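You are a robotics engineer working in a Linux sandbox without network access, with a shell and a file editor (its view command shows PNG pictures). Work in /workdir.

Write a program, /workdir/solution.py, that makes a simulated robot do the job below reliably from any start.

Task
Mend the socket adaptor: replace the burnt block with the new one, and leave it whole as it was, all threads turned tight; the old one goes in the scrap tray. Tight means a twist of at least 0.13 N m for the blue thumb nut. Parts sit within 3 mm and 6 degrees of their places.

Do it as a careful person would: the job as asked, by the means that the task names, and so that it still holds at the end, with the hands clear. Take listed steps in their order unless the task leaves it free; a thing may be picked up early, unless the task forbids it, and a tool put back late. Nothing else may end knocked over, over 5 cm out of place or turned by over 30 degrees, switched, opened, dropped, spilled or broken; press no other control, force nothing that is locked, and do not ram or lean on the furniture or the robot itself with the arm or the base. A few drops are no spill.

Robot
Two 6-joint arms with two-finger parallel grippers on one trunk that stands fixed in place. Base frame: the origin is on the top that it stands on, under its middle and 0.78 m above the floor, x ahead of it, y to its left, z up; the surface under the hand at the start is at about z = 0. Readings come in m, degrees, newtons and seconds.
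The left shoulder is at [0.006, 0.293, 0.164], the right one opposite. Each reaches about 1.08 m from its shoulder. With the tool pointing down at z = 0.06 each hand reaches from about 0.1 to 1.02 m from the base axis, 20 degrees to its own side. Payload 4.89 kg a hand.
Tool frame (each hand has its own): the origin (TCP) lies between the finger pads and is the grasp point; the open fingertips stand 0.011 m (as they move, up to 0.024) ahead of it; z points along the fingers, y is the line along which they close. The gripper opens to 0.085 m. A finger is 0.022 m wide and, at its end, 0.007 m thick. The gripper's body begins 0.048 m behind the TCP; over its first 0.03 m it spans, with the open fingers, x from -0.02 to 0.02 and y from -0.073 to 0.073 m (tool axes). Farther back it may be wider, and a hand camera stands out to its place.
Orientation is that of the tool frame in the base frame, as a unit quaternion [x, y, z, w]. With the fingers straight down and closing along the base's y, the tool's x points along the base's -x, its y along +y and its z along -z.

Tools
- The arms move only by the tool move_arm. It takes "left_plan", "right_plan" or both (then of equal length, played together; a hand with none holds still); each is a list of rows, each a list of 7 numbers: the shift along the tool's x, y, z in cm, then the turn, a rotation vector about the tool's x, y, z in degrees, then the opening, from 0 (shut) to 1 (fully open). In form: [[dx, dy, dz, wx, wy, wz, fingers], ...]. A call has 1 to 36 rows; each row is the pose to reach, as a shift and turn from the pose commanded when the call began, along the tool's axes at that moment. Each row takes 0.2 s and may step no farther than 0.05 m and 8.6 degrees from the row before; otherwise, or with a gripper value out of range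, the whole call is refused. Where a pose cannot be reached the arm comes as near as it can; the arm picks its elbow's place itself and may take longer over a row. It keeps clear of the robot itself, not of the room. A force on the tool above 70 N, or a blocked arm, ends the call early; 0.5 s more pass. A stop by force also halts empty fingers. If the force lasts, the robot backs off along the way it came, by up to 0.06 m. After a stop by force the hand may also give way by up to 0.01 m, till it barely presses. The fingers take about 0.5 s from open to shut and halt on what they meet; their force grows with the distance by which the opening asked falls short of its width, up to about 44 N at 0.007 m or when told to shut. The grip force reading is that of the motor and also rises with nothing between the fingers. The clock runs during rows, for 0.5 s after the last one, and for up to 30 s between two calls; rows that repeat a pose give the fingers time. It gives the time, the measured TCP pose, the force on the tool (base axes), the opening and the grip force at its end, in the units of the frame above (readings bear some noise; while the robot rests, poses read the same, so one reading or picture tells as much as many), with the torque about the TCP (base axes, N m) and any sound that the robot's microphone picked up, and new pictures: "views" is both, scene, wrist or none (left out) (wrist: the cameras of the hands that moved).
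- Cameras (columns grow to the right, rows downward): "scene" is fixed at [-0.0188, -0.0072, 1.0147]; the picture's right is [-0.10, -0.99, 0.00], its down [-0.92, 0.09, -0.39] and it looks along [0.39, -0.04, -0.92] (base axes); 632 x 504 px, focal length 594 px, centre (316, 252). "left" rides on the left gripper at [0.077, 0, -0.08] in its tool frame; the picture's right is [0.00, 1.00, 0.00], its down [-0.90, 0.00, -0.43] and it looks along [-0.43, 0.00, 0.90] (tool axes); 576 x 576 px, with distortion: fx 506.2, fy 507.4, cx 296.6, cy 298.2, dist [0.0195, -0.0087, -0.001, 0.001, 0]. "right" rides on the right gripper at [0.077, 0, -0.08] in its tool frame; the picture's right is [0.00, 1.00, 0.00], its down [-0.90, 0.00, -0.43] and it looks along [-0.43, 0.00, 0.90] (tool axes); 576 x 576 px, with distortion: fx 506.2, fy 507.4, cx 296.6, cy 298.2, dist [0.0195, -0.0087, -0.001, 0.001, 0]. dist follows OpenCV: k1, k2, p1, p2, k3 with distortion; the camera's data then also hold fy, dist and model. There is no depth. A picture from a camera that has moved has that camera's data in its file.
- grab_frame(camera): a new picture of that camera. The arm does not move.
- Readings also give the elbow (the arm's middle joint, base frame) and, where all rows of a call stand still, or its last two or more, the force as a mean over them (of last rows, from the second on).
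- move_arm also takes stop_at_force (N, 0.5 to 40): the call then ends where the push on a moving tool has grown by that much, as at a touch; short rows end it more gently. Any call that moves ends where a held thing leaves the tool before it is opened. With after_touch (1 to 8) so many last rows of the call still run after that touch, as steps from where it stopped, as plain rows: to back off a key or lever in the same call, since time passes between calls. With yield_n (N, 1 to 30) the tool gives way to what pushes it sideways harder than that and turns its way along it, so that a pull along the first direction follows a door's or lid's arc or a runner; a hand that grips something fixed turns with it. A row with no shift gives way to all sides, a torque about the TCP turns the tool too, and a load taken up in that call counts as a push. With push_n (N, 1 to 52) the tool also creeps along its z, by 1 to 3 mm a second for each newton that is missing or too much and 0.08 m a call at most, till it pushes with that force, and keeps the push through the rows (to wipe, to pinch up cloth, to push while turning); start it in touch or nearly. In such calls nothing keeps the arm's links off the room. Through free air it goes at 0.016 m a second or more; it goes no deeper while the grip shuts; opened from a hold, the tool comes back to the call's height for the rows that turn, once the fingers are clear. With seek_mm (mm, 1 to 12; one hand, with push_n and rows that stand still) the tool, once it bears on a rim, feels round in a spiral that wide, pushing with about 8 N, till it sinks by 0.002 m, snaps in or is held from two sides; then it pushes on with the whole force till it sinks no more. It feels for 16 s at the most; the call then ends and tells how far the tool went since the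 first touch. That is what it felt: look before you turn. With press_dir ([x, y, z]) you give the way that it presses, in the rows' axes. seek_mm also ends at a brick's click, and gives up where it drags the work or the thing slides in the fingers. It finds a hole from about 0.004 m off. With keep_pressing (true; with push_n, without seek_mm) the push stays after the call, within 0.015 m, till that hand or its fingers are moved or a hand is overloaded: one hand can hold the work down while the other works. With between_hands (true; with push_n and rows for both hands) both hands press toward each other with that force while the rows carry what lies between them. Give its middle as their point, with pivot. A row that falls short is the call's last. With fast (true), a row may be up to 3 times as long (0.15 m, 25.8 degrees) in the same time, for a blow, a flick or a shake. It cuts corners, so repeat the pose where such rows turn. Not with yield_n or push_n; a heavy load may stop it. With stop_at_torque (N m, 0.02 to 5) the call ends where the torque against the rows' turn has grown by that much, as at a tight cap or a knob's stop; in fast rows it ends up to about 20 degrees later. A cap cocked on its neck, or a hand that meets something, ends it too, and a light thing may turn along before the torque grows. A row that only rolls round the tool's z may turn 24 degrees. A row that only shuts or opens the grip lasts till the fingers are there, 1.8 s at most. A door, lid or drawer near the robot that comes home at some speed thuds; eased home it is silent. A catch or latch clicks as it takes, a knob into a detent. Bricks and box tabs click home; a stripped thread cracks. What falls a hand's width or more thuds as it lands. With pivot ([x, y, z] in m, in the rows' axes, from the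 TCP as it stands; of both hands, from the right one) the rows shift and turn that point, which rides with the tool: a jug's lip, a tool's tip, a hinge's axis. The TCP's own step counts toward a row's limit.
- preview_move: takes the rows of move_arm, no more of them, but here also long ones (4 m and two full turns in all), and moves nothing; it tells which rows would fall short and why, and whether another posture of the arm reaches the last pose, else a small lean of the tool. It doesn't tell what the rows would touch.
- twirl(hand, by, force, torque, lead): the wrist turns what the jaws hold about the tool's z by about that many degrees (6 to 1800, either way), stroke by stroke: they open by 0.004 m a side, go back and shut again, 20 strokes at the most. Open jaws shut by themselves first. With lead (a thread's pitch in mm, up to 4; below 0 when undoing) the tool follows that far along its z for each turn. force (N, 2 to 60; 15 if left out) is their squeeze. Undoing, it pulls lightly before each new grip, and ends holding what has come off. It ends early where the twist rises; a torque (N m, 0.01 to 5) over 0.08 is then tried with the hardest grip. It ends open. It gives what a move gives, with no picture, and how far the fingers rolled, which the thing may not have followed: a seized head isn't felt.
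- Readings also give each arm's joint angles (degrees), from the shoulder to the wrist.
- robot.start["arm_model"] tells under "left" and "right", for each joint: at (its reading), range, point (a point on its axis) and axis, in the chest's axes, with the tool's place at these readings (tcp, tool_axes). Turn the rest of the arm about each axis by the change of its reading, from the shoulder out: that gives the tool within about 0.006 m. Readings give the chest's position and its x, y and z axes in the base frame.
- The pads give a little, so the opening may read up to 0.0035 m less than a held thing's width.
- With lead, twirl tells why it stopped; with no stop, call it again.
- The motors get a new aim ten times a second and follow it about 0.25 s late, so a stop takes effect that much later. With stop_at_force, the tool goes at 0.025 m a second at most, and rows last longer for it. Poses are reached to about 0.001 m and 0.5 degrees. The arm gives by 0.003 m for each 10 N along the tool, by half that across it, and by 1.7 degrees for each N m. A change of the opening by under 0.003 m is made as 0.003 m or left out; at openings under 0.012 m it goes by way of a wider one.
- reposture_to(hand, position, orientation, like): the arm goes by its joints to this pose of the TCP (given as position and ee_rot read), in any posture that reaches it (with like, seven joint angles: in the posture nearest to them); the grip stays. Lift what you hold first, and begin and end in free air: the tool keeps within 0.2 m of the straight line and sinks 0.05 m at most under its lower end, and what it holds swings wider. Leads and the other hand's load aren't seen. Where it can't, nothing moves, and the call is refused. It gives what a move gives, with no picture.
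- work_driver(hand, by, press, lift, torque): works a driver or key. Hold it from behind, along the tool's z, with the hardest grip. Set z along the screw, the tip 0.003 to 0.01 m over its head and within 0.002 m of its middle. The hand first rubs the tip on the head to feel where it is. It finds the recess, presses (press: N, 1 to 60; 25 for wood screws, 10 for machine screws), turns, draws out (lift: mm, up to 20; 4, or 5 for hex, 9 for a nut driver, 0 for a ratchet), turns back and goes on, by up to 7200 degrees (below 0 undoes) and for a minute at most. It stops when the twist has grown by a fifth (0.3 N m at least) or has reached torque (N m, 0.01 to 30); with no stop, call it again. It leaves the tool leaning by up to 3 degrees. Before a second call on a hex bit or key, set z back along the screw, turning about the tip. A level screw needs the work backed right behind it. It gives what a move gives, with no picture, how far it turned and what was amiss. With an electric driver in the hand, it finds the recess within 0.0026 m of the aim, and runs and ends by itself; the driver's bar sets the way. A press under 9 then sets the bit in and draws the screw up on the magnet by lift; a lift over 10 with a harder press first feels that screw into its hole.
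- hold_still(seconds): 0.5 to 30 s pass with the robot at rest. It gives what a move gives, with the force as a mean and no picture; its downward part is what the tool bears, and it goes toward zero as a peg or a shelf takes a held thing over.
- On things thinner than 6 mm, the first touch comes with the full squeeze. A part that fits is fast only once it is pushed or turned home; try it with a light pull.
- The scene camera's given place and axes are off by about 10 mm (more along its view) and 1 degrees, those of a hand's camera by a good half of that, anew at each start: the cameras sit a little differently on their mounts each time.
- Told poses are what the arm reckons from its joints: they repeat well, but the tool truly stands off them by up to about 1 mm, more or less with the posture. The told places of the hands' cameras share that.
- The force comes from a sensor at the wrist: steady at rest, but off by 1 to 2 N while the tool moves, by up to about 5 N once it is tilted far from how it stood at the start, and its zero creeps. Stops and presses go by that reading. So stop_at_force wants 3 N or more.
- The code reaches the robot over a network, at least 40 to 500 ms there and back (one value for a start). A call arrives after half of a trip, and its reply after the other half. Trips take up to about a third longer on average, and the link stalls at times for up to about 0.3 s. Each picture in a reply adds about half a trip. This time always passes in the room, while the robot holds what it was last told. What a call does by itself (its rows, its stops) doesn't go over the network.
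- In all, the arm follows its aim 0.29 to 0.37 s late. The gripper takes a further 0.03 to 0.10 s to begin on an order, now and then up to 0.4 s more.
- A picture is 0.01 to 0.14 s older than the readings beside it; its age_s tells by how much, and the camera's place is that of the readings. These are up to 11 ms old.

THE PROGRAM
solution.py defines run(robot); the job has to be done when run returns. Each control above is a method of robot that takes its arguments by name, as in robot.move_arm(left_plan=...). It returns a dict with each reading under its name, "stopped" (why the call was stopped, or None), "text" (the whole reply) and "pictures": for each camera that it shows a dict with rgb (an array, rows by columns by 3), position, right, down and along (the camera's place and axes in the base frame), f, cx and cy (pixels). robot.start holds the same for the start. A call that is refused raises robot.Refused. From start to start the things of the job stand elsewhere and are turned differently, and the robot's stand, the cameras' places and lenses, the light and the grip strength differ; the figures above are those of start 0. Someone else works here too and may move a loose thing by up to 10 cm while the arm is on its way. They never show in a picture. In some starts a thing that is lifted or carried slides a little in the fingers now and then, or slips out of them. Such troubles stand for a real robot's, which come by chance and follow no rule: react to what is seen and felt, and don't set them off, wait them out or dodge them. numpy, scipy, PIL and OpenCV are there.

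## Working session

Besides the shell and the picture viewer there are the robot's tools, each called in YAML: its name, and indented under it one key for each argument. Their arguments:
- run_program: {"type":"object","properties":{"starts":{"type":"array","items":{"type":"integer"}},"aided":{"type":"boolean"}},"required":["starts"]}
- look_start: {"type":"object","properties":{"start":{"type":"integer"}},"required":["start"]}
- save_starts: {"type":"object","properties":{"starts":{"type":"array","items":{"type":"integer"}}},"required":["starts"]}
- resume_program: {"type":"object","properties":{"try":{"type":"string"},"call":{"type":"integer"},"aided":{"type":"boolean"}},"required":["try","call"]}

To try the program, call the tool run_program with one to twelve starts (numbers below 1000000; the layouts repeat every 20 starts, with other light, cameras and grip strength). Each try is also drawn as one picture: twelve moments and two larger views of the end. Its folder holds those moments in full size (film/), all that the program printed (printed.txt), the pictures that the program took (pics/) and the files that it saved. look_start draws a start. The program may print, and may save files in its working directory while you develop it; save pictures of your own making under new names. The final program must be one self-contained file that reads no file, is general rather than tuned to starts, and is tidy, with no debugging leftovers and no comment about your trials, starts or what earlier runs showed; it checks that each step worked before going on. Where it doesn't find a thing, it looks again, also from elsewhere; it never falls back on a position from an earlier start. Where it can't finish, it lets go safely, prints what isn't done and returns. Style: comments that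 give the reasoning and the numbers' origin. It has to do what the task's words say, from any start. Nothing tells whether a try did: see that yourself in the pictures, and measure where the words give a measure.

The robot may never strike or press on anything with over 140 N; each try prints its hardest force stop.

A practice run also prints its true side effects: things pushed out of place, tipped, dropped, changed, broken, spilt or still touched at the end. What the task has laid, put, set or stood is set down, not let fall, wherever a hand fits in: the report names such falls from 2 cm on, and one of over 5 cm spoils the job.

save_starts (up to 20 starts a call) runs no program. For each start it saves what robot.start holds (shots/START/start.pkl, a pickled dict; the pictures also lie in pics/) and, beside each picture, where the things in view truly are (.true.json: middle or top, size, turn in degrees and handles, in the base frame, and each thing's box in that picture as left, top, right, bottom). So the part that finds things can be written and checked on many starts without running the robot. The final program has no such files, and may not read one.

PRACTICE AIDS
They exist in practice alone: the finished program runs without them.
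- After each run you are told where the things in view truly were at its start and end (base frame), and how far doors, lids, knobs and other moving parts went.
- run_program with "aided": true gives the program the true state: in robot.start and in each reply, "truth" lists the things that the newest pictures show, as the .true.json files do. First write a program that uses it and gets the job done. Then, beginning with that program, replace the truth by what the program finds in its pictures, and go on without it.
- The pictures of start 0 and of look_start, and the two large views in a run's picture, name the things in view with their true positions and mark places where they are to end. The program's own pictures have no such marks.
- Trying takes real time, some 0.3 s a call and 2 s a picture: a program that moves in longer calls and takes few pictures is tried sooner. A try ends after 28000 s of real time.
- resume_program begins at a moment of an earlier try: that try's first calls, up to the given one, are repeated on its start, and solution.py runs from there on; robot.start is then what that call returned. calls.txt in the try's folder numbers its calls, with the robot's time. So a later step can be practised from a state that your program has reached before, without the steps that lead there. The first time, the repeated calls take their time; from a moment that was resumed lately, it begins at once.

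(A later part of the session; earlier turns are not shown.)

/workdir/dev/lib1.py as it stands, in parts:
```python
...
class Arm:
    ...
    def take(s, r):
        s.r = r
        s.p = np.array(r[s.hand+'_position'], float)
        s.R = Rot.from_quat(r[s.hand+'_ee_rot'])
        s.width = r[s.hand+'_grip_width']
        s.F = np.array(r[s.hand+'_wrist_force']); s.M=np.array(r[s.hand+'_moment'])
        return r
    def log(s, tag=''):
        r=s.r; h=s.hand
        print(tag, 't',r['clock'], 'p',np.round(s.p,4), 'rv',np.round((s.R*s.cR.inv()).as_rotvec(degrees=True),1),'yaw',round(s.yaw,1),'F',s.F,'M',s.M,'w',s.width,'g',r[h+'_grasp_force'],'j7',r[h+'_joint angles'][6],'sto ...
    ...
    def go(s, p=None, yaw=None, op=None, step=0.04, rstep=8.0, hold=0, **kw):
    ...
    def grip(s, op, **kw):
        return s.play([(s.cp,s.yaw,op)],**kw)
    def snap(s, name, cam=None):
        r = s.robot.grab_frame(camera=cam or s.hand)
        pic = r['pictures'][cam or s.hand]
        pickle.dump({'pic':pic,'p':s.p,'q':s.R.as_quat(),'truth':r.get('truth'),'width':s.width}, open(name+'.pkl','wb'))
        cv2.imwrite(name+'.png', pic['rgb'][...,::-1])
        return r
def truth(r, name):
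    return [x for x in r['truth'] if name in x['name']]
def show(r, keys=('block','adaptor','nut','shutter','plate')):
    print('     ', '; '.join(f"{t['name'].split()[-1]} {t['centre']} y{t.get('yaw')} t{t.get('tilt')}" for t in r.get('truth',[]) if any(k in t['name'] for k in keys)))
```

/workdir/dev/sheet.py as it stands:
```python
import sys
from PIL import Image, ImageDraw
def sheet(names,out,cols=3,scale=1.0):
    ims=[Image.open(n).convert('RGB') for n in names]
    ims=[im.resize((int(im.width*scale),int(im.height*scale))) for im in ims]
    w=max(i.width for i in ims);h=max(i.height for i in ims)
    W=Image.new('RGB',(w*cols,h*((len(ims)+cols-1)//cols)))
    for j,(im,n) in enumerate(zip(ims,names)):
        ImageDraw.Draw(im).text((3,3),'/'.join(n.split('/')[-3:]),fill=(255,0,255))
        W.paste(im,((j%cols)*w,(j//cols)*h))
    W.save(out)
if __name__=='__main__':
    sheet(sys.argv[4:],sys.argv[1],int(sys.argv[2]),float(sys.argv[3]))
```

```bash
cd /workdir; cat solution.py | sed -n '/^def run/,$p'; tail -40 runs/011*/calls.txt; tail -60 runs/011*/printed.txt
```

```text
def run(robot):
    A = Arm(robot,'right'); A.open=0.0; A.log('start')
    xy=A.cp[:2].copy()
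    seated=False
    for k in range(16):
        if k>0:
            A.grip(0.33); A.go([xy[0],xy[1],A.cp[2]]); A.go(yaw=205,rstep=23.6); A.grip(0.0)
        A.log('before')
        if k<2:
            for y in (150,95,40,-15,-70,-125):
                A.go(yaw=y,rstep=23.6,push_n=4,stop_at_torque=0.1); A.log('  part %d'%k); show(A.r,('nut','base'))
            A.up(0.003,hold=4); A.log('  pull'); show(A.r,('nut','base')); A.up(-0.003,hold=2)
        else:
            A.go(yaw=-125,rstep=23.6,push_n=4,stop_at_torque=0.08); A.log('turn %d'%k); show(A.snap('t%d'%k),('nut','base'))
        if A.r['stopped']:
            print(A.r['text']); break
    A.take(robot.hold_still(seconds=1)); A.log('still')
    A.grip(0.33); A.take(robot.hold_still(seconds=1)); A.log('open')
    A.go(yaw=150,rstep=23.6); A.grip(0.0); A.take(robot.hold_still(seconds=1)); A.log('regrip')
    for k in range(25):
        A.go(yaw=A.yaw-2,hold=3); A.log('step'); show(A.r,('nut','base'))
383 585.4 s move_arm
384 589.9 s move_arm
385 590.0 s grab_frame
386 591.0 s move_arm
387 592.0 s move_arm
388 595.5 s move_arm
389 596.7 s move_arm
390 598.0 s move_arm
391 598.1 s grab_frame
392 599.7 s hold_still
393 601.3 s move_arm
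394 602.9 s hold_still
395 603.9 s move_arm
396 605.0 s move_arm
397 606.6 s hold_still
398 608.1 s move_arm
399 609.7 s move_arm
400 611.2 s move_arm
401 612.8 s move_arm
402 614.4 s move_arm
403 615.9 s move_arm
404 617.5 s move_arm
405 619.0 s move_arm
406 620.6 s move_arm
407 622.1 s move_arm
408 623.7 s move_arm
409 625.2 s move_arm
410 626.8 s move_arm
411 628.4 s move_arm
412 629.9 s move_arm
413 631.5 s move_arm
414 633.0 s move_arm
415 634.6 s move_arm
416 636.1 s move_arm
417 637.7 s move_arm
418 639.4 s move_arm
419 641.0 s move_arm
420 642.5 s move_arm
421 644.1 s move_arm
422 645.7 s move_arm
right_grasp_force: 44.9
right_joint angles: [39.7, 6.6, 0.0, 118.3, 125.0, 90.1, -133.4]
right_elbow: [0.093, -0.3829, 0.586]
right joints allow a turn about the tool's z of: [300.0, -40.0]
chest position: [-0.0, -0.0, 0.1641]
chest axes: [[1.0, 0.0, 0.0], [0.0, 1.0, 0.0], [0.0, 0.0, 1.0]]
stopped in row 3 (right hand): the torque grew by the amount asked; the commanded pose is now the measured one
still t 599.7 p [ 0.3367 -0.0164  0.1199] rv [-0.  -0.1  0.3] yaw 173.2 F [-0.4  0.8  0.3] M [ 0.04 -0.02 -0.04] w 0.0189 g 45.0 j7 -133.9 stop None 
open t 602.9 p [ 0.3367 -0.0164  0.1198] rv [-0.  -0.2  0.3] yaw 173.2 F [-0.3 -0.5  0.3] M [ 0.06 -0.04 -0.03] w 0.0285 g 0.1 j7 -133.9 stop None 
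regrip t 606.6 p [ 0.3366 -0.0164  0.1199] rv [-0.  -0.1  0.3] yaw 150.0 F [-1.1 -0.8  0.6] M [ 0.1  -0.04 -0.01] w 0.0182 g 44.9 j7 -110.6 stop None 
step t 608.1 p [ 0.3366 -0.0165  0.1199] rv [-0.  -0.1  0.4] yaw 148.0 F [-0.4 -0.5  0.1] M [ 0.04 -0.07 -0.02] w 0.0182 g 44.6 j7 -108.6 stop None 
      nut [0.42, 0.081, 0.015] y-69.0 t0; nut [0.336, -0.016, 0.104] y44.0 t0; base [0.335, 0.04, 0.06] y-90.0 t0
step t 609.7 p [ 0.3365 -0.0165  0.1199] rv [-0.  -0.1  0.3] yaw 146.0 F [0.1 0.  0.4] M [-0.02  0.    0.01] w 0.0182 g 44.5 j7 -106.6 stop None 
      nut [0.42, 0.081, 0.015] y-69.0 t0; nut [0.336, -0.016, 0.104] y42.0 t0; base [0.335, 0.04, 0.06] y-90.0 t0
step t 611.2 p [ 0.3365 -0.0165  0.1199] rv [-0.  -0.1  0.4] yaw 144.0 F [-0.1 -0.4  0.3] M [0.03 0.03 0.  ] w 0.0182 g 44.8 j7 -104.6 stop None 
      nut [0.42, 0.081, 0.015] y-69.0 t0; nut [0.336, -0.016, 0.104] y40.0 t0; base [0.335, 0.04, 0.06] y-90.0 t0
step t 612.8 p [ 0.3365 -0.0165  0.1198] rv [-0.  -0.1  0.3] yaw 142.0 F [-0.5 -0.9  0.7] M [ 0.1  -0.05 -0.01] w 0.0182 g 44.1 j7 -102.6 stop None 
      nut [0.42, 0.081, 0.015] y-69.0 t0; nut [0.336, -0.016, 0.104] y38.0 t0; base [0.335, 0.04, 0.06] y-90.0 t0
step t 614.4 p [ 0.3365 -0.0165  0.1198] rv [-0.  -0.1  0.2] yaw 140.0 F [-0.4 -0.6  0.3] M [ 0.06 -0.06 -0.02] w 0.0182 g 44.9 j7 -100.4 stop None 
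      nut [0.42, 0.081, 0.015] y-69.0 t0; nut [0.336, -0.016, 0.104] y36.0 t0; base [0.335, 0.04, 0.06] y-90.0 t0
step t 615.9 p [ 0.3364 -0.0165  0.1198] rv [-0.  -0.1  0.2] yaw 138.0 F [-0.4 -0.5  0.2] M [ 0.08 -0.02 -0.01] w 0.0182 g 45.2 j7 -98.5 stop None 
      nut [0.42, 0.081, 0.015] y-69.0 t0; nut [0.336, -0.016, 0.104] y34.0 t0; base [0.336, 0.04, 0.06] y-90.0 t0
step t 617.5 p [ 0.3364 -0.0165  0.1198] rv [-0.  -0.1  0.2] yaw 136.0 F [-0.3 -0.6  0.3] M [ 0.08 -0.03  0.  ] w 0.0182 g 44.7 j7 -96.5 stop None 
      nut [0.42, 0.081, 0.015] y-69.0 t0; nut [0.336, -0.016, 0.104] y32.0 t0; base [0.336, 0.04, 0.06] y-90.0 t0
step t 619.0 p [ 0.3363 -0.0165  0.1198] rv [-0.  -0.1  0.4] yaw 134.0 F [-0.4 -0.6  0.1] M [ 0.08 -0.06  0.02] w 0.0182 g 45.1 j7 -94.5 stop None 
      nut [0.42, 0.081, 0.015] y-69.0 t0; nut [0.336, -0.016, 0.104] y30.0 t0; base [0.336, 0.04, 0.06] y-90.0 t0
step t 620.6 p [ 0.3363 -0.0165  0.1198] rv [-0.  -0.1  0.4] yaw 132.0 F [-0.4 -0.4  0.2] M [ 0.06 -0.03  0.02] w 0.0182 g 45.2 j7 -92.5 stop None 
      nut [0.42, 0.081, 0.015] y-69.0 t0; nut [0.336, -0.016, 0.104] y28.0 t0; base [0.336, 0.04, 0.06] y-90.0 t0
step t 622.1 p [ 0.3362 -0.0165  0.1198] rv [-0.2 -0.1  0.3] yaw 130.0 F [-0.5 -0.5  0.3] M [ 0.05 -0.01  0.  ] w 0.0182 g 45.0 j7 -90.6 stop None 
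      nut [0.42, 0.081, 0.015] y-69.0 t0; nut [0.336, -0.016, 0.104] y26.0 t0; base [0.336, 0.04, 0.06] y-90.0 t0
step t 623.7 p [ 0.3362 -0.0165  0.1198] rv [-0.1 -0.1  0.3] yaw 128.0 F [-0.4 -0.8  0.6] M [0.09 0.01 0.02] w 0.0182 g 45.3 j7 -88.6 stop None 
      nut [0.42, 0.081, 0.015] y-69.0 t0; nut [0.336, -0.016, 0.104] y24.0 t0; base [0.336, 0.04, 0.06] y-90.0 t0
step t 625.2 p [ 0.3362 -0.0164  0.1198] rv [-0.1 -0.1  0.4] yaw 126.0 F [-0.6 -0.4  0.3] M [ 0.09 -0.08  0.02] w 0.0182 g 44.7 j7 -86.6 stop None 
      nut [0.42, 0.081, 0.015] y-69.0 t0; nut [0.336, -0.016, 0.104] y22.0 t0; base [0.336, 0.04, 0.06] y-90.0 t0
step t 626.8 p [ 0.336  -0.0163  0.12  ] rv [-0.1 -0.1  0.5] yaw 124.0 F [-1.  -0.3  0.5] M [ 0.05 -0.07  0.04] w 0.0182 g 44.8 j7 -84.6 stop None 
      nut [0.42, 0.081, 0.015] y-69.0 t0; nut [0.336, -0.016, 0.104] y20.0 t0; base [0.336, 0.04, 0.06] y-90.0 t0
step t 628.4 p [ 0.3364 -0.0162  0.12  ] rv [-0.1 -0.1  0.5] yaw 122.0 F [-0.6 -0.7  0.3] M [ 0.06 -0.01  0.02] w 0.0182 g 44.2 j7 -82.7 stop None 
      nut [0.42, 0.081, 0.015] y-69.0 t0; nut [0.336, -0.016, 0.104] y18.0 t0; base [0.336, 0.04, 0.06] y-90.0 t0
step t 629.9 p [ 0.3363 -0.0162  0.12  ] rv [-0.  -0.   0.5] yaw 120.0 F [-1.2 -0.5  0.3] M [ 0.06 -0.08  0.05] w 0.0182 g 44.6 j7 -80.8 stop None 
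      nut [0.42, 0.081, 0.015] y-69.0 t0; nut [0.336, -0.016, 0.104] y16.0 t0; base [0.336, 0.04, 0.06] y-90.0 t0
step t 631.5 p [ 0.3361 -0.0162  0.12  ] rv [-0.  -0.   0.7] yaw 118.0 F [-1.4 -0.2  0.2] M [ 0.06 -0.07  0.05] w 0.0182 g 45.3 j7 -78.9 stop None 
      nut [0.42, 0.081, 0.015] y-69.0 t0; nut [0.336, -0.016, 0.104] y14.0 t0; base [0.336, 0.04, 0.06] y-90.0 t0
step t 633.0 p [ 0.3364 -0.0167  0.12  ] rv [-0.1  0.1  0.4] yaw 116.0 F [-1.5 -0.8  0.2] M [ 0.1  -0.07  0.03] w 0.0182 g 45.0 j7 -76.7 stop None 
      nut [0.42, 0.081, 0.015] y-69.0 t0; nut [0.336, -0.016, 0.104] y12.0 t0; base [0.336, 0.04, 0.06] y-90.0 t0
step t 634.6 p [ 0.3362 -0.0166  0.12  ] rv [-0.1  0.1  0.5] yaw 114.0 F [-1.5 -0.2  0.6] M [ 0.06 -0.06  0.07] w 0.0182 g 45.0 j7 -74.8 stop None 
      nut [0.421, 0.081, 0.015] y-69.0 t0; nut [0.336, -0.016, 0.104] y10.0 t0; base [0.336, 0.04, 0.06] y-90.0 t0
step t 636.1 p [ 0.3364 -0.0166  0.12  ] rv [-0.   0.2  0.6] yaw 112.0 F [-1.1 -0.3  0.5] M [ 0.01 -0.02  0.05] w 0.0182 g 45.0 j7 -72.9 stop None 
      nut [0.421, 0.081, 0.015] y-69.0 t0; nut [0.336, -0.016, 0.104] y8.0 t0; base [0.336, 0.04, 0.06] y-90.0 t0
step t 637.7 p [ 0.3362 -0.0165  0.12  ] rv [-0.1  0.1  0.6] yaw 110.0 F [-1.1 -0.6  0.5] M [ 0.09 -0.02  0.05] w 0.0182 g 44.0 j7 -70.9 stop None 
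      nut [0.421, 0.081, 0.015] y-69.0 t0; nut [0.336, -0.016, 0.104] y6.0 t0; base [0.336, 0.04, 0.06] y-90.0 t0
step t 639.4 p [ 0.3363 -0.0165  0.12  ] rv [-0.1  0.1  0.4] yaw 108.0 F [-0.9 -0.4  0.2] M [ 0.05 -0.08  0.07] w 0.0182 g 44.9 j7 -68.8 stop None 
      nut [0.421, 0.081, 0.015] y-69.0 t0; nut [0.336, -0.016, 0.104] y4.0 t0; base [0.336, 0.04, 0.06] y-90.0 t0
step t 641.0 p [ 0.3361 -0.0165  0.12  ] rv [-0.   0.2  0.4] yaw 106.0 F [-1.4  0.   0.1] M [ 0.   -0.07  0.07] w 0.0182 g 45.0 j7 -66.7 stop None 
      nut [0.421, 0.081, 0.015] y-69.0 t0; nut [0.336, -0.016, 0.104] y2.0 t0; base [0.336, 0.04, 0.06] y-90.0 t0
step t 642.5 p [ 0.3365 -0.0164  0.1201] rv [-0.   0.3  0.5] yaw 104.0 F [-3.  -1.5  0.6] M [ 0.05 -0.05  0.08] w 0.0182 g 44.7 j7 -64.9 stop None 
      nut [0.421, 0.081, 0.015] y-69.0 t0; nut [0.336, -0.016, 0.104] y0.0 t0; base [0.336, 0.04, 0.06] y-90.0 t0
step t 644.1 p [ 0.3362 -0.0164  0.12  ] rv [-0.  -0.   0.3] yaw 102.0 F [-0.5 -0.3  0.1] M [ 0.03 -0.04  0.06] w 0.0182 g 44.3 j7 -62.6 stop None 
      nut [0.421, 0.081, 0.015] y-69.0 t0; nut [0.336, -0.016, 0.104] y-2.0 t0; base [0.336, 0.04, 0.06] y-90.0 t0
step t 645.7 p [ 0.3364 -0.0163  0.1201] rv [-0.   0.2  0.4] yaw 100.0 F [-2.7 -1.2  1. ] M [0.   0.01 0.07] w 0.0182 g 44.9 j7 -60.7 stop None 
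      nut [0.421, 0.081, 0.015] y-69.0 t0; nut [0.336, -0.016, 0.104] y-4.0 t0; base [0.336, 0.04, 0.06] y-90.0 t0
```

```bash
cd /workdir; cat > dev/e11.py <<'EOF'
def run(robot):
    A = Arm(robot,'right'); A.open=0.0; A.log('start')
    xy=A.cp[:2].copy()
    A.go(yaw=A.yaw-140,rstep=23.6,push_n=4); A.log('catch'); show(A.r,('nut','base'))
    A.grip(0.33); A.log('open'); show(A.snap('s0'),('nut','base'))
    t=[t for t in truth(A.r,'nut')]
    z=0.1275
    A.go([xy[0],xy[1],z])
    for k in range(12):
        A.go(yaw=205,rstep=23.6); A.grip(0.0); A.log('before')
        z-=0.0008*330/360
        A.go([xy[0],xy[1],z],yaw=-125,rstep=23.6,stop_at_torque=0.12); A.log('turn %d'%k); show(A.snap('t%d'%k),('nut','base'))
        if A.r['stopped']:
            print(A.r['text']); break
        A.grip(0.33)
    A.take(robot.hold_still(seconds=1)); A.log('still')
    A.grip(0.33); A.take(robot.hold_still(seconds=1)); A.log('open')
    A.go([xy[0],xy[1],0.1235],yaw=190,rstep=23.6); A.grip(0.0); A.take(robot.hold_still(seconds=1)); A.log('regrip')
    for k in range(45):
        A.go(yaw=A.yaw-(2 if k<20 else 4),hold=3); A.log('step'); show(A.r,('nut','base'))
EOF
cat dev/lib1.py dev/e11.py > solution.py
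```

```text
(no output)
```

resume_program:
  try: "010_start1"
  call: 353
  aided: true

```text
start 1: the program ran to its end; ended at 687 s after 89 calls; force stops 0; side effects: adaptor nut is still touched; picture: runs/012_start1/film.png
truly, at the start (base frame, m): new block middle [0.315, -0.145, 0.02], turned -90.0 degrees; socket adaptor cover middle [0.335, 0.04, 0.079], turned -90.0 degrees; blue thumb nut middle [0.335, 0.096, 0.102], turned -90.0 degrees; blue thumb nut middle [0.335, -0.016, 0.102], turned -90.0 degrees; scrap tray top [0.42, -0.145, 0.013], turned -90.0 degrees; spray head middle [0.624, -0.415, 0.111], turned 152.0 degrees; leaflet middle [0.63, 0.15, 0.133], turned -90.0 degrees; heat dial middle [0.674, -0.214, 0.101], turned to 0.0 degrees (shut 0.0, open 270.0); red iron middle [0.692, -0.171, 0.129], turned 150.0 degrees; spray trigger middle [0.657, -0.433, 0.162], turned to -0.0 degrees (shut 0.0, open 20.0); scrap tray middle [0.42, -0.145, 0.023], turned -90.0 degrees; purple spray bottle middle [0.621, -0.414, 0.081], turned 152.0 degrees; socket adaptor base middle [0.335, 0.04, 0.06], turned -90.0 degrees; socket repair board middle [0.345, -0.02, 0.028], turned -90.0 degrees
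truly, at the end (base frame, m): socket adaptor cover middle [0.337, 0.039, 0.08], turned -90.0 degrees; blue thumb nut middle [0.421, 0.08, 0.015], turned -69.0 degrees; blue thumb nut middle [0.336, -0.016, 0.102], turned 155.0 degrees; burnt block middle [0.42, -0.145, 0.024], turned -90.0 degrees; scrap tray top [0.42, -0.145, 0.013], turned -90.0 degrees; socket adaptor base middle [0.336, 0.04, 0.06], turned -90.0 degrees; socket repair board middle [0.345, -0.02, 0.028], turned -90.0 degrees; scrap tray middle [0.42, -0.145, 0.023], turned -90.0 degrees; leaflet middle [0.63, 0.15, 0.133], turned -90.0 degrees; heat dial middle [0.674, -0.214, 0.101], turned to 0.0 degrees (shut 0.0, open 270.0); red iron middle [0.692, -0.171, 0.129], turned 150.0 degrees
truly, parts that move: heat dial turns from 0 (shut) to 270 (open) degrees: 0 at the start, 0 to 0 on the way, 0 at the end; spray trigger turns from 0 (shut) to 20 (open) degrees: -0 at the start, -0 to -0 on the way, -0 at the end
0176 g 44.5 j7 -48.1 stop None 
      nut [0.42, 0.08, 0.015] y-69.0 t0; nut [0.336, -0.015, 0.102] y158.0 t1; base [0.336, 0.041, 0.06] y-90.0 t1
step t 674.7 p [ 0.3354 -0.016   0.1235] rv [-0.3  0.2  1.8] yaw 82.0 F [-3.5 -2.1  0.9] M [0.02 0.01 0.43] w 0.0179 g 44.9 j7 -44.1 stop None 
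      nut [0.421, 0.08, 0.015] y-69.0 t0; nut [0.335, -0.015, 0.102] y157.0 t1; base [0.335, 0.041, 0.06] y-91.0 t1
step t 676.2 p [ 0.3357 -0.0156  0.1236] rv [-0.2  0.3  1.9] yaw 78.0 F [-3.7 -1.5  0.3] M [0.03 0.07 0.36] w 0.0182 g 44.8 j7 -40.1 stop None 
      nut [0.421, 0.08, 0.015] y-69.0 t0; nut [0.336, -0.015, 0.102] y157.0 t1; base [0.335, 0.041, 0.061] y-91.0 t1
step t 677.8 p [ 0.3356 -0.0155  0.1235] rv [-0.   0.3  1.9] yaw 74.0 F [-1.1  0.2  0. ] M [-0.01 -0.1   0.32] w 0.0189 g 44.7 j7 -36.0 stop None 
      nut [0.421, 0.08, 0.015] y-69.0 t0; nut [0.336, -0.015, 0.102] y156.0 t1; base [0.335, 0.041, 0.06] y-91.0 t1
step t 679.3 p [ 0.3358 -0.0158  0.1235] rv [-0.1  0.6  1.4] yaw 70.0 F [-3.2 -1.1  0.8] M [0.   0.09 0.29] w 0.0189 g 44.6 j7 -31.8 stop None 
      nut [0.421, 0.08, 0.015] y-69.0 t0; nut [0.336, -0.016, 0.103] y156.0 t1; base [0.335, 0.04, 0.061] y-91.0 t1
step t 680.9 p [ 0.3355 -0.0157  0.1234] rv [-0.5  0.1  1.8] yaw 66.0 F [-3.5 -1.6  1. ] M [0.06 0.08 0.32] w 0.0189 g 44.7 j7 -27.8 stop None 
      nut [0.421, 0.08, 0.015] y-69.0 t0; nut [0.336, -0.015, 0.102] y156.0 t1; base [0.336, 0.041, 0.06] y-91.0 t1
step t 682.5 p [ 0.3357 -0.0161  0.1235] rv [-0.4  0.2  1.6] yaw 62.0 F [-2.4  0.9  0.3] M [ 0.08 -0.04  0.22] w 0.0189 g 45.0 j7 -23.7 stop None 
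      nut [0.421, 0.08, 0.015] y-69.0 t0; nut [0.336, -0.016, 0.102] y155.0 t1; base [0.335, 0.04, 0.061] y-91.0 t1
step t 684.0 p [ 0.3359 -0.016   0.1234] rv [-0.2  0.   1.5] yaw 58.0 F [-3.3 -1.6  1.2] M [ 0.07 -0.03  0.21] w 0.0189 g 45.4 j7 -19.7 stop None 
      nut [0.421, 0.08, 0.015] y-69.0 t0; nut [0.336, -0.016, 0.102] y155.0 t1; base [0.336, 0.04, 0.06] y-91.0 t1
step t 685.6 p [ 0.3357 -0.0159  0.1233] rv [-0.2  0.1  1.5] yaw 54.0 F [-1.9  0.1  0.4] M [ 0.04 -0.08  0.12] w 0.0189 g 44.5 j7 -15.7 stop None 
      nut [0.421, 0.08, 0.015] y-69.0 t0; nut [0.335, -0.016, 0.102] y155.0 t1; base [0.335, 0.04, 0.06] y-91.0 t1
step t 687.1 p [ 0.3362 -0.0154  0.1233] rv [-0.2  0.2  1.3] yaw 50.0 F [-1.1 -0.1  0. ] M [ 0.01 -0.11  0.05] w 0.0182 g 44.5 j7 -11.5 stop None 
      nut [0.421, 0.08, 0.015] y-69.0 t0; nut [0.336, -0.016, 0.102] y155.0 t0; base [0.336, 0.04, 0.06] y-90.0 t0
```

```bash
cd /workdir; cut -c1-220 runs/012*/printed.txt | grep -v '^left_\|^right_\|^chest' | sed 's/nut \[0.42[01]*, 0.08[0-9]*, 0.015\] y-69.0 t0;//' | paste - - | cut -c1-260 | head -90
```

```text
start t 536.2 p [ 0.3363 -0.016   0.1314] rv [0. 0. 0.] yaw 205.0 F [-0.7  0.2  0.8] M [ 0.03 -0.05  0.  ] w 0.0176 g 44.7 j7 -165.4 stop stopped in row 5 (right hand): the force on the tool changed by as much as was ask	catch t 538.4 p [ 0.3359 -0.0155  0.126
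       nut [0.336, -0.016, 0.107] y177.0 t0; base [0.336, 0.04, 0.06] y-90.0 t0	open t 539.8 p [ 0.3357 -0.0157  0.1254] rv [-0.  -0.2  0.3] yaw 64.8 F [-0.4 -0.3  0.4] M [ 0.04 -0.06 -0.01] w 0.0285 g 0.0 j7 -25.3 stop None 
       nut [0.336, -0.016, 0.107] y177.0 t0; base [0.336, 0.04, 0.06] y-90.0 t0	before t 544.0 p [ 0.3364 -0.0164  0.1266] rv [ 0.  -0.2 -0. ] yaw 205.0 F [-1.5  0.5  0.7] M [ 0.05 -0.1  -0.04] w 0.0179 g 44.5 j7 -165.2 stop None 
turn 0 t 548.3 p [ 0.336  -0.0162  0.126 ] rv [0.3 0.2 0.1] yaw -125.0 F [-3.5  1.1  0.3] M [ 0.05  0.14 -0.01] w 0.0176 g 44.7 j7 164.5 stop None 	       nut [0.336, -0.017, 0.106] y-150.0 t1; base [0.336, 0.04, 0.061] y-90.0 t1
before t 554.3 p [ 0.3367 -0.0161  0.1261] rv [-0.1 -0.2  0.1] yaw 205.0 F [-0.4  0.3  0.8] M [ 0.08 -0.05 -0.04] w 0.0189 g 45.1 j7 -165.3 stop None 	turn 1 t 559.5 p [ 0.3364 -0.0163  0.1252] rv [0.3 0.  0.2] yaw -125.0 F [-1.3  1.1  0.8] M [ 0.06  0.14 -0.0
       nut [0.336, -0.017, 0.105] y-119.0 t1; base [0.336, 0.039, 0.061] y-90.0 t1	before t 565.5 p [ 0.3366 -0.0159  0.1249] rv [0.1 0.  0.2] yaw 205.0 F [-0.4 -0.3  0. ] M [ 0.05 -0.05 -0.02] w 0.0189 g 45.2 j7 -165.6 stop None 
turn 2 t 569.0 p [ 0.3362 -0.0162  0.1246] rv [0.3 0.  0.3] yaw -125.0 F [-2.8  1.1  0.4] M [ 0.13  0.15 -0.02] w 0.0189 g 44.6 j7 164.4 stop None 	       nut [0.336, -0.017, 0.105] y-90.0 t0; base [0.336, 0.039, 0.06] y-90.0 t0
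before t 575.0 p [ 0.3362 -0.0163  0.1244] rv [ 0.1  0.  -0. ] yaw 205.0 F [-0.5 -0.7  0.7] M [ 0.04 -0.04 -0.01] w 0.0176 g 45.3 j7 -165.3 stop None 	turn 3 t 579.0 p [ 0.336  -0.0159  0.1234] rv [0.1 0.1 0. ] yaw -125.0 F [-2.8  0.1  0.3] M [-0.1   0.15  0. 
       nut [0.336, -0.016, 0.104] y-59.0 t0; base [0.336, 0.04, 0.06] y-90.0 t0	before t 585.0 p [ 0.3362 -0.0164  0.1233] rv [ 0.2 -0.1 -0. ] yaw 205.0 F [-0.1 -0.4  0.3] M [ 0.02 -0.03 -0.02] w 0.0189 g 44.7 j7 -165.4 stop None 
turn 4 t 588.9 p [ 0.3362 -0.0163  0.1226] rv [0.3 0.  0.2] yaw -125.0 F [-2.9 -1.5  0.7] M [0.02 0.12 0.  ] w 0.0189 g 44.8 j7 164.5 stop None 	       nut [0.336, -0.017, 0.103] y-29.0 t0; base [0.336, 0.039, 0.06] y-90.0 t0
before t 594.9 p [ 0.3365 -0.0162  0.1227] rv [-0.1 -0.   0.1] yaw 205.0 F [-0.4 -0.3  0.3] M [ 0.04 -0.03 -0.02] w 0.0189 g 44.9 j7 -165.4 stop None 	turn 5 t 599.1 p [ 0.3365 -0.0161  0.122 ] rv [ 0.2 -0.  -0.1] yaw -125.0 F [-2.7  1.7  0.2] M [ 0.05 -0.03 -
       nut [0.336, -0.017, 0.102] y1.0 t0; base [0.336, 0.039, 0.06] y-90.0 t0	before t 605.1 p [ 0.3365 -0.0162  0.1221] rv [-0.2 -0.2  0.1] yaw 205.0 F [-0.6  0.2  0. ] M [-0.03 -0.08 -0.03] w 0.0176 g 45.2 j7 -165.3 stop None 
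turn 6 t 607.5 p [ 0.3354 -0.0164  0.1217] rv [0. 0. 0.] yaw 51.3 F [-0.8 -1.8  0.6] M [ 0.14 -0.1  -0.12] w 0.0176 g 44.6 j7 -11.6 stop stopped in row 8 (right hand): the torque grew by the amount asked; the commanded p	       nut [0.336, -0.016, 0.102] y-152
clock: 607.5	right joints allow a turn about the tool's z of: [180.0, -160.0]
stopped in row 8 (right hand): the torque grew by the amount asked; the commanded pose is now the measured one	still t 609.2 p [ 0.3353 -0.0164  0.1217] rv [-0.1 -0.1  0.8] yaw 51.3 F [-0.1 -1.7  0.5] M [ 0.15 -0.1  -0.1 ] w 0.0176 g 45.1 j7 -12.4 stop None 
open t 612.5 p [ 0.3352 -0.0162  0.1216] rv [-0.3 -0.1  1.2] yaw 51.3 F [-0.4 -0.7  0.4] M [ 0.08 -0.05 -0.01] w 0.0275 g 0.1 j7 -12.5 stop None 	regrip t 617.1 p [ 0.336  -0.0157  0.1234] rv [-0.   0.1  1.3] yaw 190.0 F [-0.3 -0.9  0.4] M [ 0.12 -0.1  -0.06] 
step t 618.7 p [ 0.3359 -0.0156  0.1233] rv [-0.4  0.1  1.1] yaw 188.0 F [-0.6 -0.7  0.1] M [ 0.02 -0.09 -0.01] w 0.0179 g 44.7 j7 -149.1 stop None 	       nut [0.336, -0.016, 0.102] y-152.0 t0; base [0.336, 0.04, 0.06] y-90.0 t0
step t 620.2 p [ 0.3357 -0.0155  0.1233] rv [-0.3  0.1  1.1] yaw 186.0 F [-0.6 -0.5  0.3] M [ 0.06 -0.05  0.01] w 0.0176 g 44.9 j7 -147.2 stop None 	       nut [0.335, -0.016, 0.102] y-153.0 t0; base [0.335, 0.04, 0.06] y-90.0 t0
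step t 621.8 p [ 0.3355 -0.0155  0.1233] rv [-0.3  0.1  1.3] yaw 184.0 F [-1.2 -0.8 -0.2] M [ 0.15 -0.03  0.06] w 0.0176 g 44.6 j7 -145.3 stop None 	       nut [0.335, -0.016, 0.102] y-154.0 t0; base [0.335, 0.04, 0.06] y-90.0 t0
step t 623.4 p [ 0.3354 -0.0155  0.1233] rv [-0.3  0.1  1.4] yaw 182.0 F [-1.2 -0.3  0. ] M [ 0.06 -0.06  0.09] w 0.0176 g 44.5 j7 -143.5 stop None 	       nut [0.335, -0.016, 0.102] y-156.0 t0; base [0.335, 0.04, 0.06] y-91.0 t0
step t 624.9 p [ 0.3358 -0.0154  0.1233] rv [-0.3  0.1  1.3] yaw 180.0 F [-0.9 -0.7  0. ] M [ 0.06 -0.06  0.07] w 0.0176 g 44.8 j7 -141.4 stop None 	       nut [0.335, -0.016, 0.102] y-158.0 t0; base [0.335, 0.04, 0.06] y-90.0 t0
step t 626.5 p [ 0.3356 -0.0155  0.1233] rv [-0.2  0.2  1.5] yaw 178.0 F [-1.5 -1.3  0. ] M [ 0.1  -0.05  0.11] w 0.0176 g 44.1 j7 -139.6 stop None 	       nut [0.335, -0.016, 0.102] y-159.0 t0; base [0.335, 0.04, 0.06] y-90.0 t0
step t 628.0 p [ 0.3354 -0.0156  0.1233] rv [-0.3  0.2  1.5] yaw 176.0 F [-0.7 -1.1  0.3] M [0.08 0.02 0.14] w 0.0176 g 44.9 j7 -137.7 stop None 	       nut [0.335, -0.016, 0.102] y-161.0 t0; base [0.335, 0.04, 0.06] y-91.0 t0
step t 629.6 p [ 0.3354 -0.0156  0.1233] rv [-0.2  0.   1.3] yaw 174.0 F [-0.5 -0.9 -0.3] M [ 0.09 -0.07  0.13] w 0.0176 g 45.2 j7 -135.4 stop None 	       nut [0.335, -0.016, 0.102] y-163.0 t0; base [0.335, 0.04, 0.06] y-91.0 t0
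step t 631.1 p [ 0.3356 -0.0156  0.1234] rv [-0.3  0.   1.6] yaw 172.0 F [-1.6 -1.1  0.3] M [ 0.05 -0.08  0.16] w 0.0176 g 44.7 j7 -133.7 stop None 	       nut [0.335, -0.016, 0.102] y-164.0 t0; base [0.335, 0.04, 0.06] y-91.0 t0
step t 632.7 p [ 0.3354 -0.0157  0.1233] rv [-0.3  0.   1.3] yaw 170.0 F [-0.6 -0.7  0. ] M [ 0.02 -0.09  0.15] w 0.0176 g 45.1 j7 -131.4 stop None 	       nut [0.335, -0.016, 0.102] y-167.0 t0; base [0.335, 0.04, 0.06] y-91.0 t0
step t 634.2 p [ 0.3357 -0.0157  0.1234] rv [-0.2  0.1  1.7] yaw 168.0 F [-2.6 -2.5  0.7] M [0.04 0.   0.2 ] w 0.0176 g 45.2 j7 -129.8 stop None 	       nut [0.335, -0.016, 0.102] y-168.0 t0; base [0.335, 0.04, 0.06] y-91.0 t0
step t 635.8 p [ 0.3355 -0.0158  0.1233] rv [-0.3  0.   1.4] yaw 166.0 F [-0.5 -0.5  0.4] M [ 0.02 -0.08  0.21] w 0.0176 g 45.0 j7 -127.5 stop None 	       nut [0.335, -0.016, 0.102] y-170.0 t0; base [0.335, 0.04, 0.06] y-91.0 t0
step t 637.4 p [ 0.3357 -0.0158  0.1234] rv [-0.3  0.2  1.5] yaw 164.0 F [-2.8 -2.6  1.2] M [0.08 0.   0.25] w 0.0176 g 45.3 j7 -125.6 stop None 	       nut [0.335, -0.016, 0.102] y-172.0 t0; base [0.335, 0.04, 0.06] y-91.0 t0
step t 638.9 p [ 0.3357 -0.0158  0.1234] rv [-0.2  0.1  1.7] yaw 162.0 F [-0.4 -1.   0.3] M [ 0.1  -0.08  0.22] w 0.0176 g 44.7 j7 -123.8 stop None 	       nut [0.335, -0.016, 0.102] y-174.0 t0; base [0.335, 0.04, 0.06] y-91.0 t0
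step t 640.5 p [ 0.3356 -0.0159  0.1234] rv [-0.3  0.2  1.5] yaw 160.0 F [-0.9 -0.4  0.3] M [-0.01 -0.15  0.26] w 0.0176 g 44.8 j7 -121.7 stop None 	       nut [0.335, -0.016, 0.102] y-176.0 t0; base [0.335, 0.04, 0.06] y-91.0 t0
step t 642.0 p [ 0.3355 -0.0159  0.1233] rv [-0.3  0.1  1.9] yaw 158.0 F [-0.5 -0.3  0.5] M [ 0.   -0.09  0.28] w 0.0176 g 44.9 j7 -119.9 stop None 	       nut [0.335, -0.016, 0.102] y-177.0 t0; base [0.335, 0.04, 0.06] y-91.0 t0
step t 643.6 p [ 0.3358 -0.0159  0.1234] rv [-0.3  0.3  1.7] yaw 156.0 F [-3.3 -2.7  1. ] M [ 0.05 -0.06  0.28] w 0.0176 g 44.7 j7 -117.9 stop None 	       nut [0.335, -0.016, 0.102] y-179.0 t0; base [0.335, 0.04, 0.06] y-91.0 t0
step t 645.1 p [ 0.3358 -0.016   0.1234] rv [-0.2  0.2  1.7] yaw 154.0 F [-3.1 -2.3  0.9] M [0.07 0.   0.29] w 0.0176 g 45.0 j7 -115.9 stop None 	       nut [0.335, -0.016, 0.102] y180.0 t0; base [0.335, 0.04, 0.06] y-91.0 t0
step t 646.7 p [ 0.3357 -0.0161  0.1234] rv [-0.2  0.3  1.7] yaw 152.0 F [-0.7 -1.2  0.8] M [ 0.03 -0.07  0.29] w 0.0176 g 44.8 j7 -113.9 stop None 	       nut [0.335, -0.016, 0.102] y178.0 t0; base [0.335, 0.04, 0.06] y-91.0 t0
step t 648.2 p [ 0.3356 -0.0161  0.1234] rv [-0.3  0.2  1.6] yaw 150.0 F [-0.8 -0.8  0.2] M [ 0.03 -0.12  0.32] w 0.0176 g 44.9 j7 -111.9 stop None 	       nut [0.335, -0.016, 0.102] y176.0 t0; base [0.335, 0.04, 0.06] y-91.0 t0
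step t 649.8 p [ 0.3355 -0.0162  0.1234] rv [-0.2  0.2  1.7] yaw 146.0 F [-0.7 -0.8  0.4] M [ 0.01 -0.08  0.35] w 0.0176 g 44.9 j7 -107.9 stop None 	       nut [0.335, -0.016, 0.102] y172.0 t0; base [0.335, 0.04, 0.06] y-91.0 t0
step t 651.4 p [ 0.3362 -0.0163  0.1237] rv [-0.3  0.3  1.6] yaw 142.0 F [-3.  -3.4  1.1] M [0.09 0.   0.39] w 0.0179 g 44.8 j7 -103.9 stop None 	       nut [0.335, -0.016, 0.102] y169.0 t0; base [0.335, 0.04, 0.06] y-91.0 t0
step t 652.9 p [ 0.3362 -0.0164  0.1237] rv [-0.2  0.3  1.8] yaw 138.0 F [-3.3 -2.6  0.9] M [-0.02  0.01  0.42] w 0.0179 g 44.8 j7 -100.0 stop None 	       nut [0.335, -0.016, 0.102] y166.0 t0; base [0.335, 0.04, 0.06] y-91.0 t0
step t 654.5 p [ 0.336  -0.0164  0.1239] rv [-0.3 -0.   2. ] yaw 134.0 F [-2.6 -5.   1.4] M [-0.02 -0.02  0.42] w 0.0179 g 45.2 j7 -96.0 stop None 	       nut [0.335, -0.015, 0.102] y163.0 t0; base [0.335, 0.04, 0.06] y-91.0 t0
step t 656.0 p [ 0.3363 -0.0166  0.1239] rv [-0.4  0.3  2.1] yaw 130.0 F [-3.5 -3.8  0.2] M [0.01 0.01 0.42] w 0.0179 g 44.3 j7 -92.3 stop None 	       nut [0.335, -0.015, 0.102] y160.0 t0; base [0.335, 0.04, 0.06] y-91.0 t0
step t 657.6 p [ 0.3358 -0.0163  0.1238] rv [-0.4 -0.2  2. ] yaw 126.0 F [-1.7 -2.9  0.2] M [-0.01 -0.05  0.4 ] w 0.0182 g 44.8 j7 -88.0 stop None 	       nut [0.335, -0.015, 0.102] y160.0 t0; base [0.335, 0.04, 0.06] y-91.0 t0
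step t 659.1 p [ 0.3364 -0.0168  0.1239] rv [-0.5  0.1  1.8] yaw 122.0 F [-3.  -5.8  1.1] M [-0.13 -0.03  0.37] w 0.0189 g 45.2 j7 -84.0 stop None 	       nut [0.335, -0.015, 0.102] y159.0 t1; base [0.335, 0.041, 0.06] y-91.0 t1
step t 660.7 p [ 0.3358 -0.0164  0.1238] rv [-0.4 -0.2  1.6] yaw 118.0 F [-2.  -2.9 -0.1] M [ 0.   -0.11  0.31] w 0.0189 g 44.6 j7 -79.7 stop None 	       nut [0.335, -0.015, 0.102] y159.0 t1; base [0.335, 0.04, 0.06] y-91.0 t1
step t 662.2 p [ 0.3364 -0.0166  0.1239] rv [-0.6  0.1  1.7] yaw 114.0 F [-3.3 -3.2  0.7] M [-0.09  0.03  0.3 ] w 0.0189 g 44.9 j7 -75.8 stop None 	       nut [0.336, -0.015, 0.102] y159.0 t1; base [0.335, 0.041, 0.06] y-91.0 t1
step t 663.8 p [ 0.3364 -0.0161  0.1239] rv [-0.4  0.3  1.6] yaw 110.0 F [-2.9 -2.6  0.4] M [0.   0.01 0.25] w 0.0189 g 44.6 j7 -71.8 stop None 	       nut [0.336, -0.015, 0.102] y159.0 t1; base [0.336, 0.041, 0.06] y-90.0 t1
step t 665.3 p [ 0.336  -0.0164  0.1238] rv [-0.3  0.   1.4] yaw 106.0 F [-1.3 -1.1  0.5] M [ 0.04 -0.07  0.17] w 0.0189 g 44.6 j7 -67.5 stop None 	       nut [0.335, -0.015, 0.102] y158.0 t1; base [0.335, 0.041, 0.06] y-91.0 t1
step t 666.9 p [ 0.3366 -0.0163  0.1239] rv [-0.3  0.1  1.6] yaw 102.0 F [-2.5 -1.5  0.5] M [-0.02 -0.05  0.16] w 0.0189 g 44.5 j7 -63.8 stop None 	       nut [0.336, -0.015, 0.102] y158.0 t1; base [0.336, 0.041, 0.06] y-90.0 t1
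step t 668.5 p [ 0.3363 -0.0158  0.1238] rv [-0.4  0.1  1.4] yaw 98.0 F [-1.1 -1.3  0.3] M [ 0.11 -0.12  0.05] w 0.0182 g 45.0 j7 -59.5 stop None 	       nut [0.336, -0.015, 0.102] y158.0 t1; base [0.336, 0.041, 0.06] y-90.0 t1
step t 670.0 p [ 0.3362 -0.0158  0.1236] rv [-0.4  0.2  1.3] yaw 94.0 F [-0.8 -0.5  0.3] M [ 0.06 -0.14  0.  ] w 0.0179 g 45.2 j7 -55.4 stop None 	       nut [0.336, -0.015, 0.102] y159.0 t0; base [0.336, 0.041, 0.06] y-90.0 t0
step t 671.6 p [ 0.3359 -0.0159  0.1236] rv [-0.4  0.2  1.5] yaw 90.0 F [-2.6 -1.4  0.7] M [-0.03 -0.05  0.18] w 0.0176 g 44.3 j7 -51.6 stop None 	       nut [0.336, -0.015, 0.102] y158.0 t0; base [0.336, 0.041, 0.06] y-90.0 t0
step t 673.1 p [ 0.3361 -0.0158  0.1237] rv [-0.4  0.3  2.1] yaw 86.0 F [-3.9 -2.2  1. ] M [ 0.05 -0.05  0.4 ] w 0.0176 g 44.5 j7 -48.1 stop None 	       nut [0.336, -0.015, 0.102] y158.0 t1; base [0.336, 0.041, 0.06] y-90.0 t1
step t 674.7 p [ 0.3354 -0.016   0.1235] rv [-0.3  0.2  1.8] yaw 82.0 F [-3.5 -2.1  0.9] M [0.02 0.01 0.43] w 0.0179 g 44.9 j7 -44.1 stop None 	       nut [0.335, -0.015, 0.102] y157.0 t1; base [0.335, 0.041, 0.06] y-91.0 t1
step t 676.2 p [ 0.3357 -0.0156  0.1236] rv [-0.2  0.3  1.9] yaw 78.0 F [-3.7 -1.5  0.3] M [0.03 0.07 0.36] w 0.0182 g 44.8 j7 -40.1 stop None 	       nut [0.336, -0.015, 0.102] y157.0 t1; base [0.335, 0.041, 0.061] y-91.0 t1
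step t 677.8 p [ 0.3356 -0.0155  0.1235] rv [-0.   0.3  1.9] yaw 74.0 F [-1.1  0.2  0. ] M [-0.01 -0.1   0.32] w 0.0189 g 44.7 j7 -36.0 stop None 	       nut [0.336, -0.015, 0.102] y156.0 t1; base [0.335, 0.041, 0.06] y-91.0 t1
step t 679.3 p [ 0.3358 -0.0158  0.1235] rv [-0.1  0.6  1.4] yaw 70.0 F [-3.2 -1.1  0.8] M [0.   0.09 0.29] w 0.0189 g 44.6 j7 -31.8 stop None 	       nut [0.336, -0.016, 0.103] y156.0 t1; base [0.335, 0.04, 0.061] y-91.0 t1
step t 680.9 p [ 0.3355 -0.0157  0.1234] rv [-0.5  0.1  1.8] yaw 66.0 F [-3.5 -1.6  1. ] M [0.06 0.08 0.32] w 0.0189 g 44.7 j7 -27.8 stop None 	       nut [0.336, -0.015, 0.102] y156.0 t1; base [0.336, 0.041, 0.06] y-91.0 t1
step t 682.5 p [ 0.3357 -0.0161  0.1235] rv [-0.4  0.2  1.6] yaw 62.0 F [-2.4  0.9  0.3] M [ 0.08 -0.04  0.22] w 0.0189 g 45.0 j7 -23.7 stop None 	       nut [0.336, -0.016, 0.102] y155.0 t1; base [0.335, 0.04, 0.061] y-91.0 t1
step t 684.0 p [ 0.3359 -0.016   0.1234] rv [-0.2  0.   1.5] yaw 58.0 F [-3.3 -1.6  1.2] M [ 0.07 -0.03  0.21] w 0.0189 g 45.4 j7 -19.7 stop None 	       nut [0.336, -0.016, 0.102] y155.0 t1; base [0.336, 0.04, 0.06] y-91.0 t1
step t 685.6 p [ 0.3357 -0.0159  0.1233] rv [-0.2  0.1  1.5] yaw 54.0 F [-1.9  0.1  0.4] M [ 0.04 -0.08  0.12] w 0.0189 g 44.5 j7 -15.7 stop None 	       nut [0.335, -0.016, 0.102] y155.0 t1; base [0.335, 0.04, 0.06] y-91.0 t1
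step t 687.1 p [ 0.3362 -0.0154  0.1233] rv [-0.2  0.2  1.3] yaw 50.0 F [-1.1 -0.1  0. ] M [ 0.01 -0.11  0.05] w 0.0182 g 44.5 j7 -11.5 stop None 	       nut [0.336, -0.016, 0.102] y155.0 t0; base [0.336, 0.04, 0.06] y-90.0 t0
```

View /workdir/start0/pics/000_scene.png

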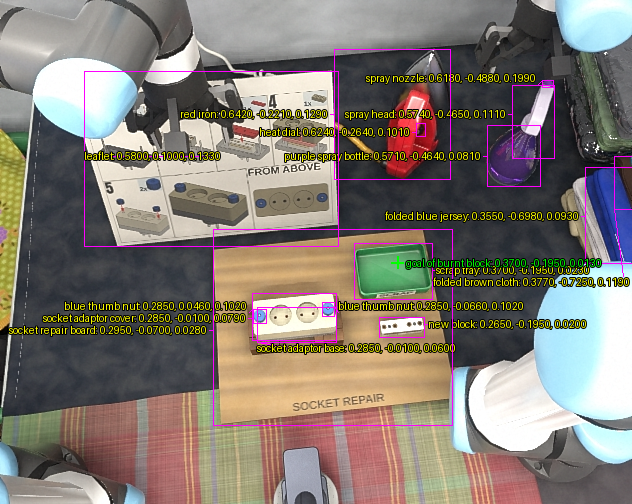

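View /workdir/runs/012_start1/film.png

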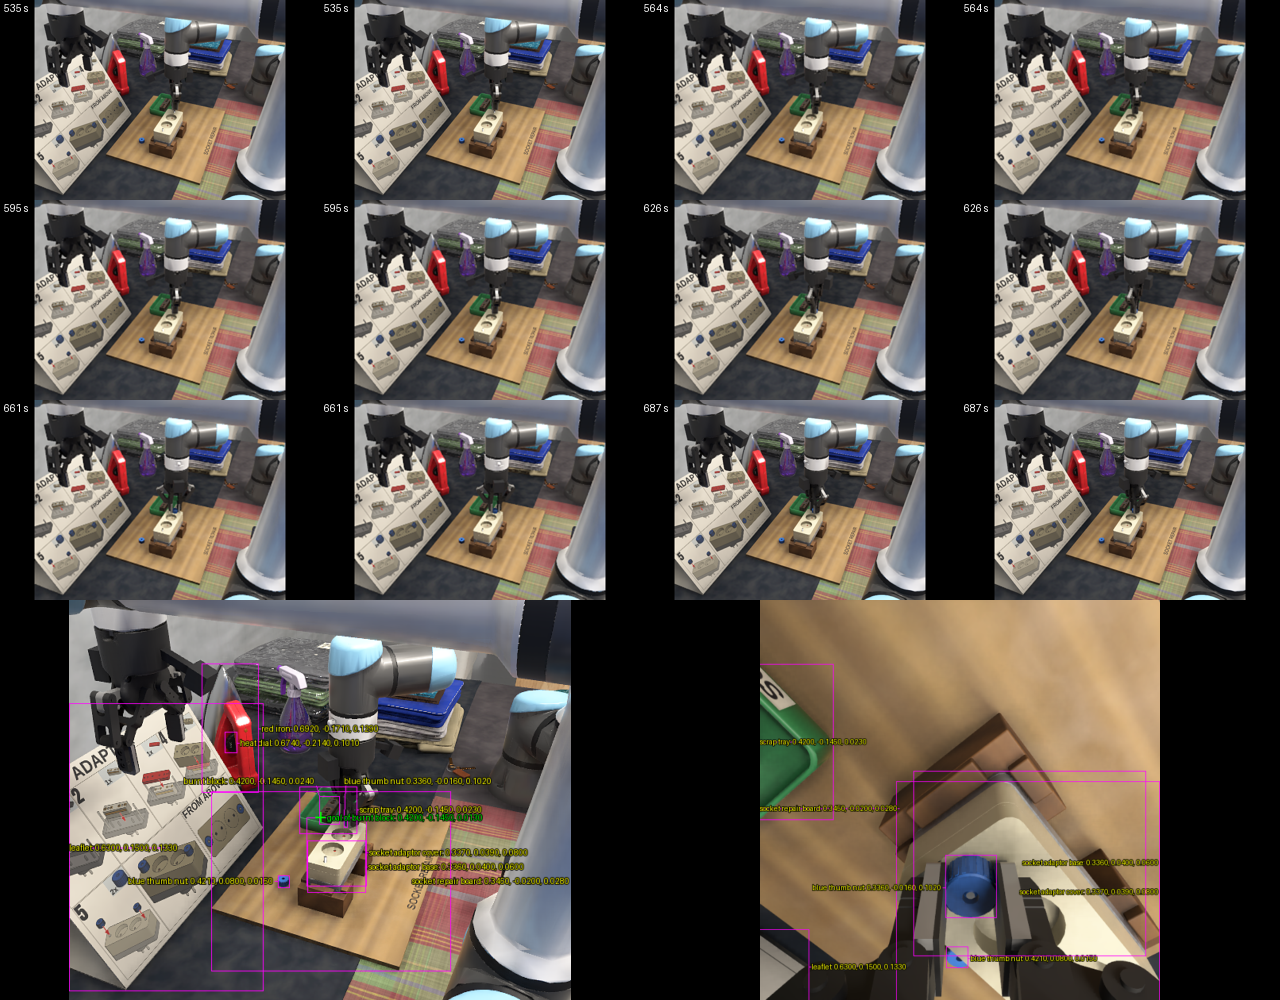

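```bash
cd /workdir; python3 dev/sheet.py /tmp/scenes.png 4 0.62 $(for i in 0 2 3 5 6 8 9 11 12 14 17 19; do echo shots/$i/pics/000_scene.png; done); ls runs/*/*.png | grep -v film | tr '\n' ' '
```

```text
runs/002_start1/a0.png runs/002_start1/a1.png runs/002_start1/a10.png runs/002_start1/a2.png runs/002_start1/a3.png runs/002_start1/a4.png runs/002_start1/a5.png runs/002_start1/a6.png runs/002_start1/a7.png runs/002_start1/a8.png runs/002_start1/a9.png runs/003_start1/b0.png runs/003_start1/b1.png runs/003_start1/b2_0.png runs/003_start1/b2_1.png runs/003_start1/b2_2.png runs/003_start1/b2_3.png runs/005_start1/c3.png runs/005_start1/c4.png runs/005_start1/c5.png runs/005_start1/c6.png runs/005_start1/d6.png runs/006_start1/n0.png runs/006_start1/n1.png runs/006_start1/n10.png runs/006_start1/n11.png runs/006_start1/n12.png runs/006_start1/n13.png runs/006_start1/n14.png runs/006_start1/n15.png runs/006_start1/n2.png runs/006_start1/n3.png runs/006_start1/n4.png runs/006_start1/n5.png runs/006_start1/n6.png runs/006_start1/n7.png runs/006_start1/n8.png runs/006_start1/n9_0.png runs/006_start1/n9_1.png runs/006_start1/n9_2.png runs/006_start1/n9_3.png runs/006_start1/n9_4.png runs/007_start1/m0.png runs/007_start1/m1.png runs/007_start1/m10_0.png runs/007_start1/m10_1.png runs/007_start1/m10_2.png runs/007_start1/m10_3.png runs/007_start1/m10_4.png runs/007_start1/m11.png runs/007_start1/m12.png runs/007_start1/m13.png runs/007_start1/m14.png runs/007_start1/m15.png runs/007_start1/m16.png runs/007_start1/m17.png runs/007_start1/m18.png runs/007_start1/m2.png runs/007_start1/m3.png runs/007_start1/m4.png runs/007_start1/m5.png runs/007_start1/m6.png runs/007_start1/m7.png runs/007_start1/m8.png runs/007_start1/m9.png runs/008_start1/k0.png runs/008_start1/k1.png runs/008_start1/k10.png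 runs/008_start1/k11.png runs/008_start1/k12.png runs/008_start1/k2.png runs/008_start1/k3.png runs/008_start1/k4.png runs/008_start1/k5.png runs/008_start1/k6.png runs/008_start1/k7.png runs/008_start1/k8.png runs/008_start1/k9.png runs/009_start1/j0_12.png runs/009_start1/j0_17.png runs/009_start1/j0_8.png runs/009_start1/j1.png runs/009_start1/j2.png runs/009_start1/j3.png runs/009_start1/j4.png runs/009_start1/j5_12.png runs/009_start1/j5_17.png runs/009_start1/j5_8.png runs/009_start1/j6.png runs/009_start1/j7.png runs/010_start1/j0_12.png runs/010_start1/j0_17.png runs/010_start1/j0_8.png runs/010_start1/j1.png runs/010_start1/j1a.png runs/010_start1/j1b.png runs/010_start1/j1c.png runs/010_start1/j1d.png runs/010_start1/j2.png runs/010_start1/j3.png runs/010_start1/j4.png runs/010_start1/j5_17.png runs/010_start1/j5_8.png runs/010_start1/j6.png runs/010_start1/j7.png runs/011_start1/t2.png runs/011_start1/t3.png runs/011_start1/t4.png runs/012_start1/s0.png runs/012_start1/t0.png runs/012_start1/t1.png runs/012_start1/t2.png runs/012_start1/t3.png runs/012_start1/t4.png runs/012_start1/t5.png runs/012_start1/t6.png 
```

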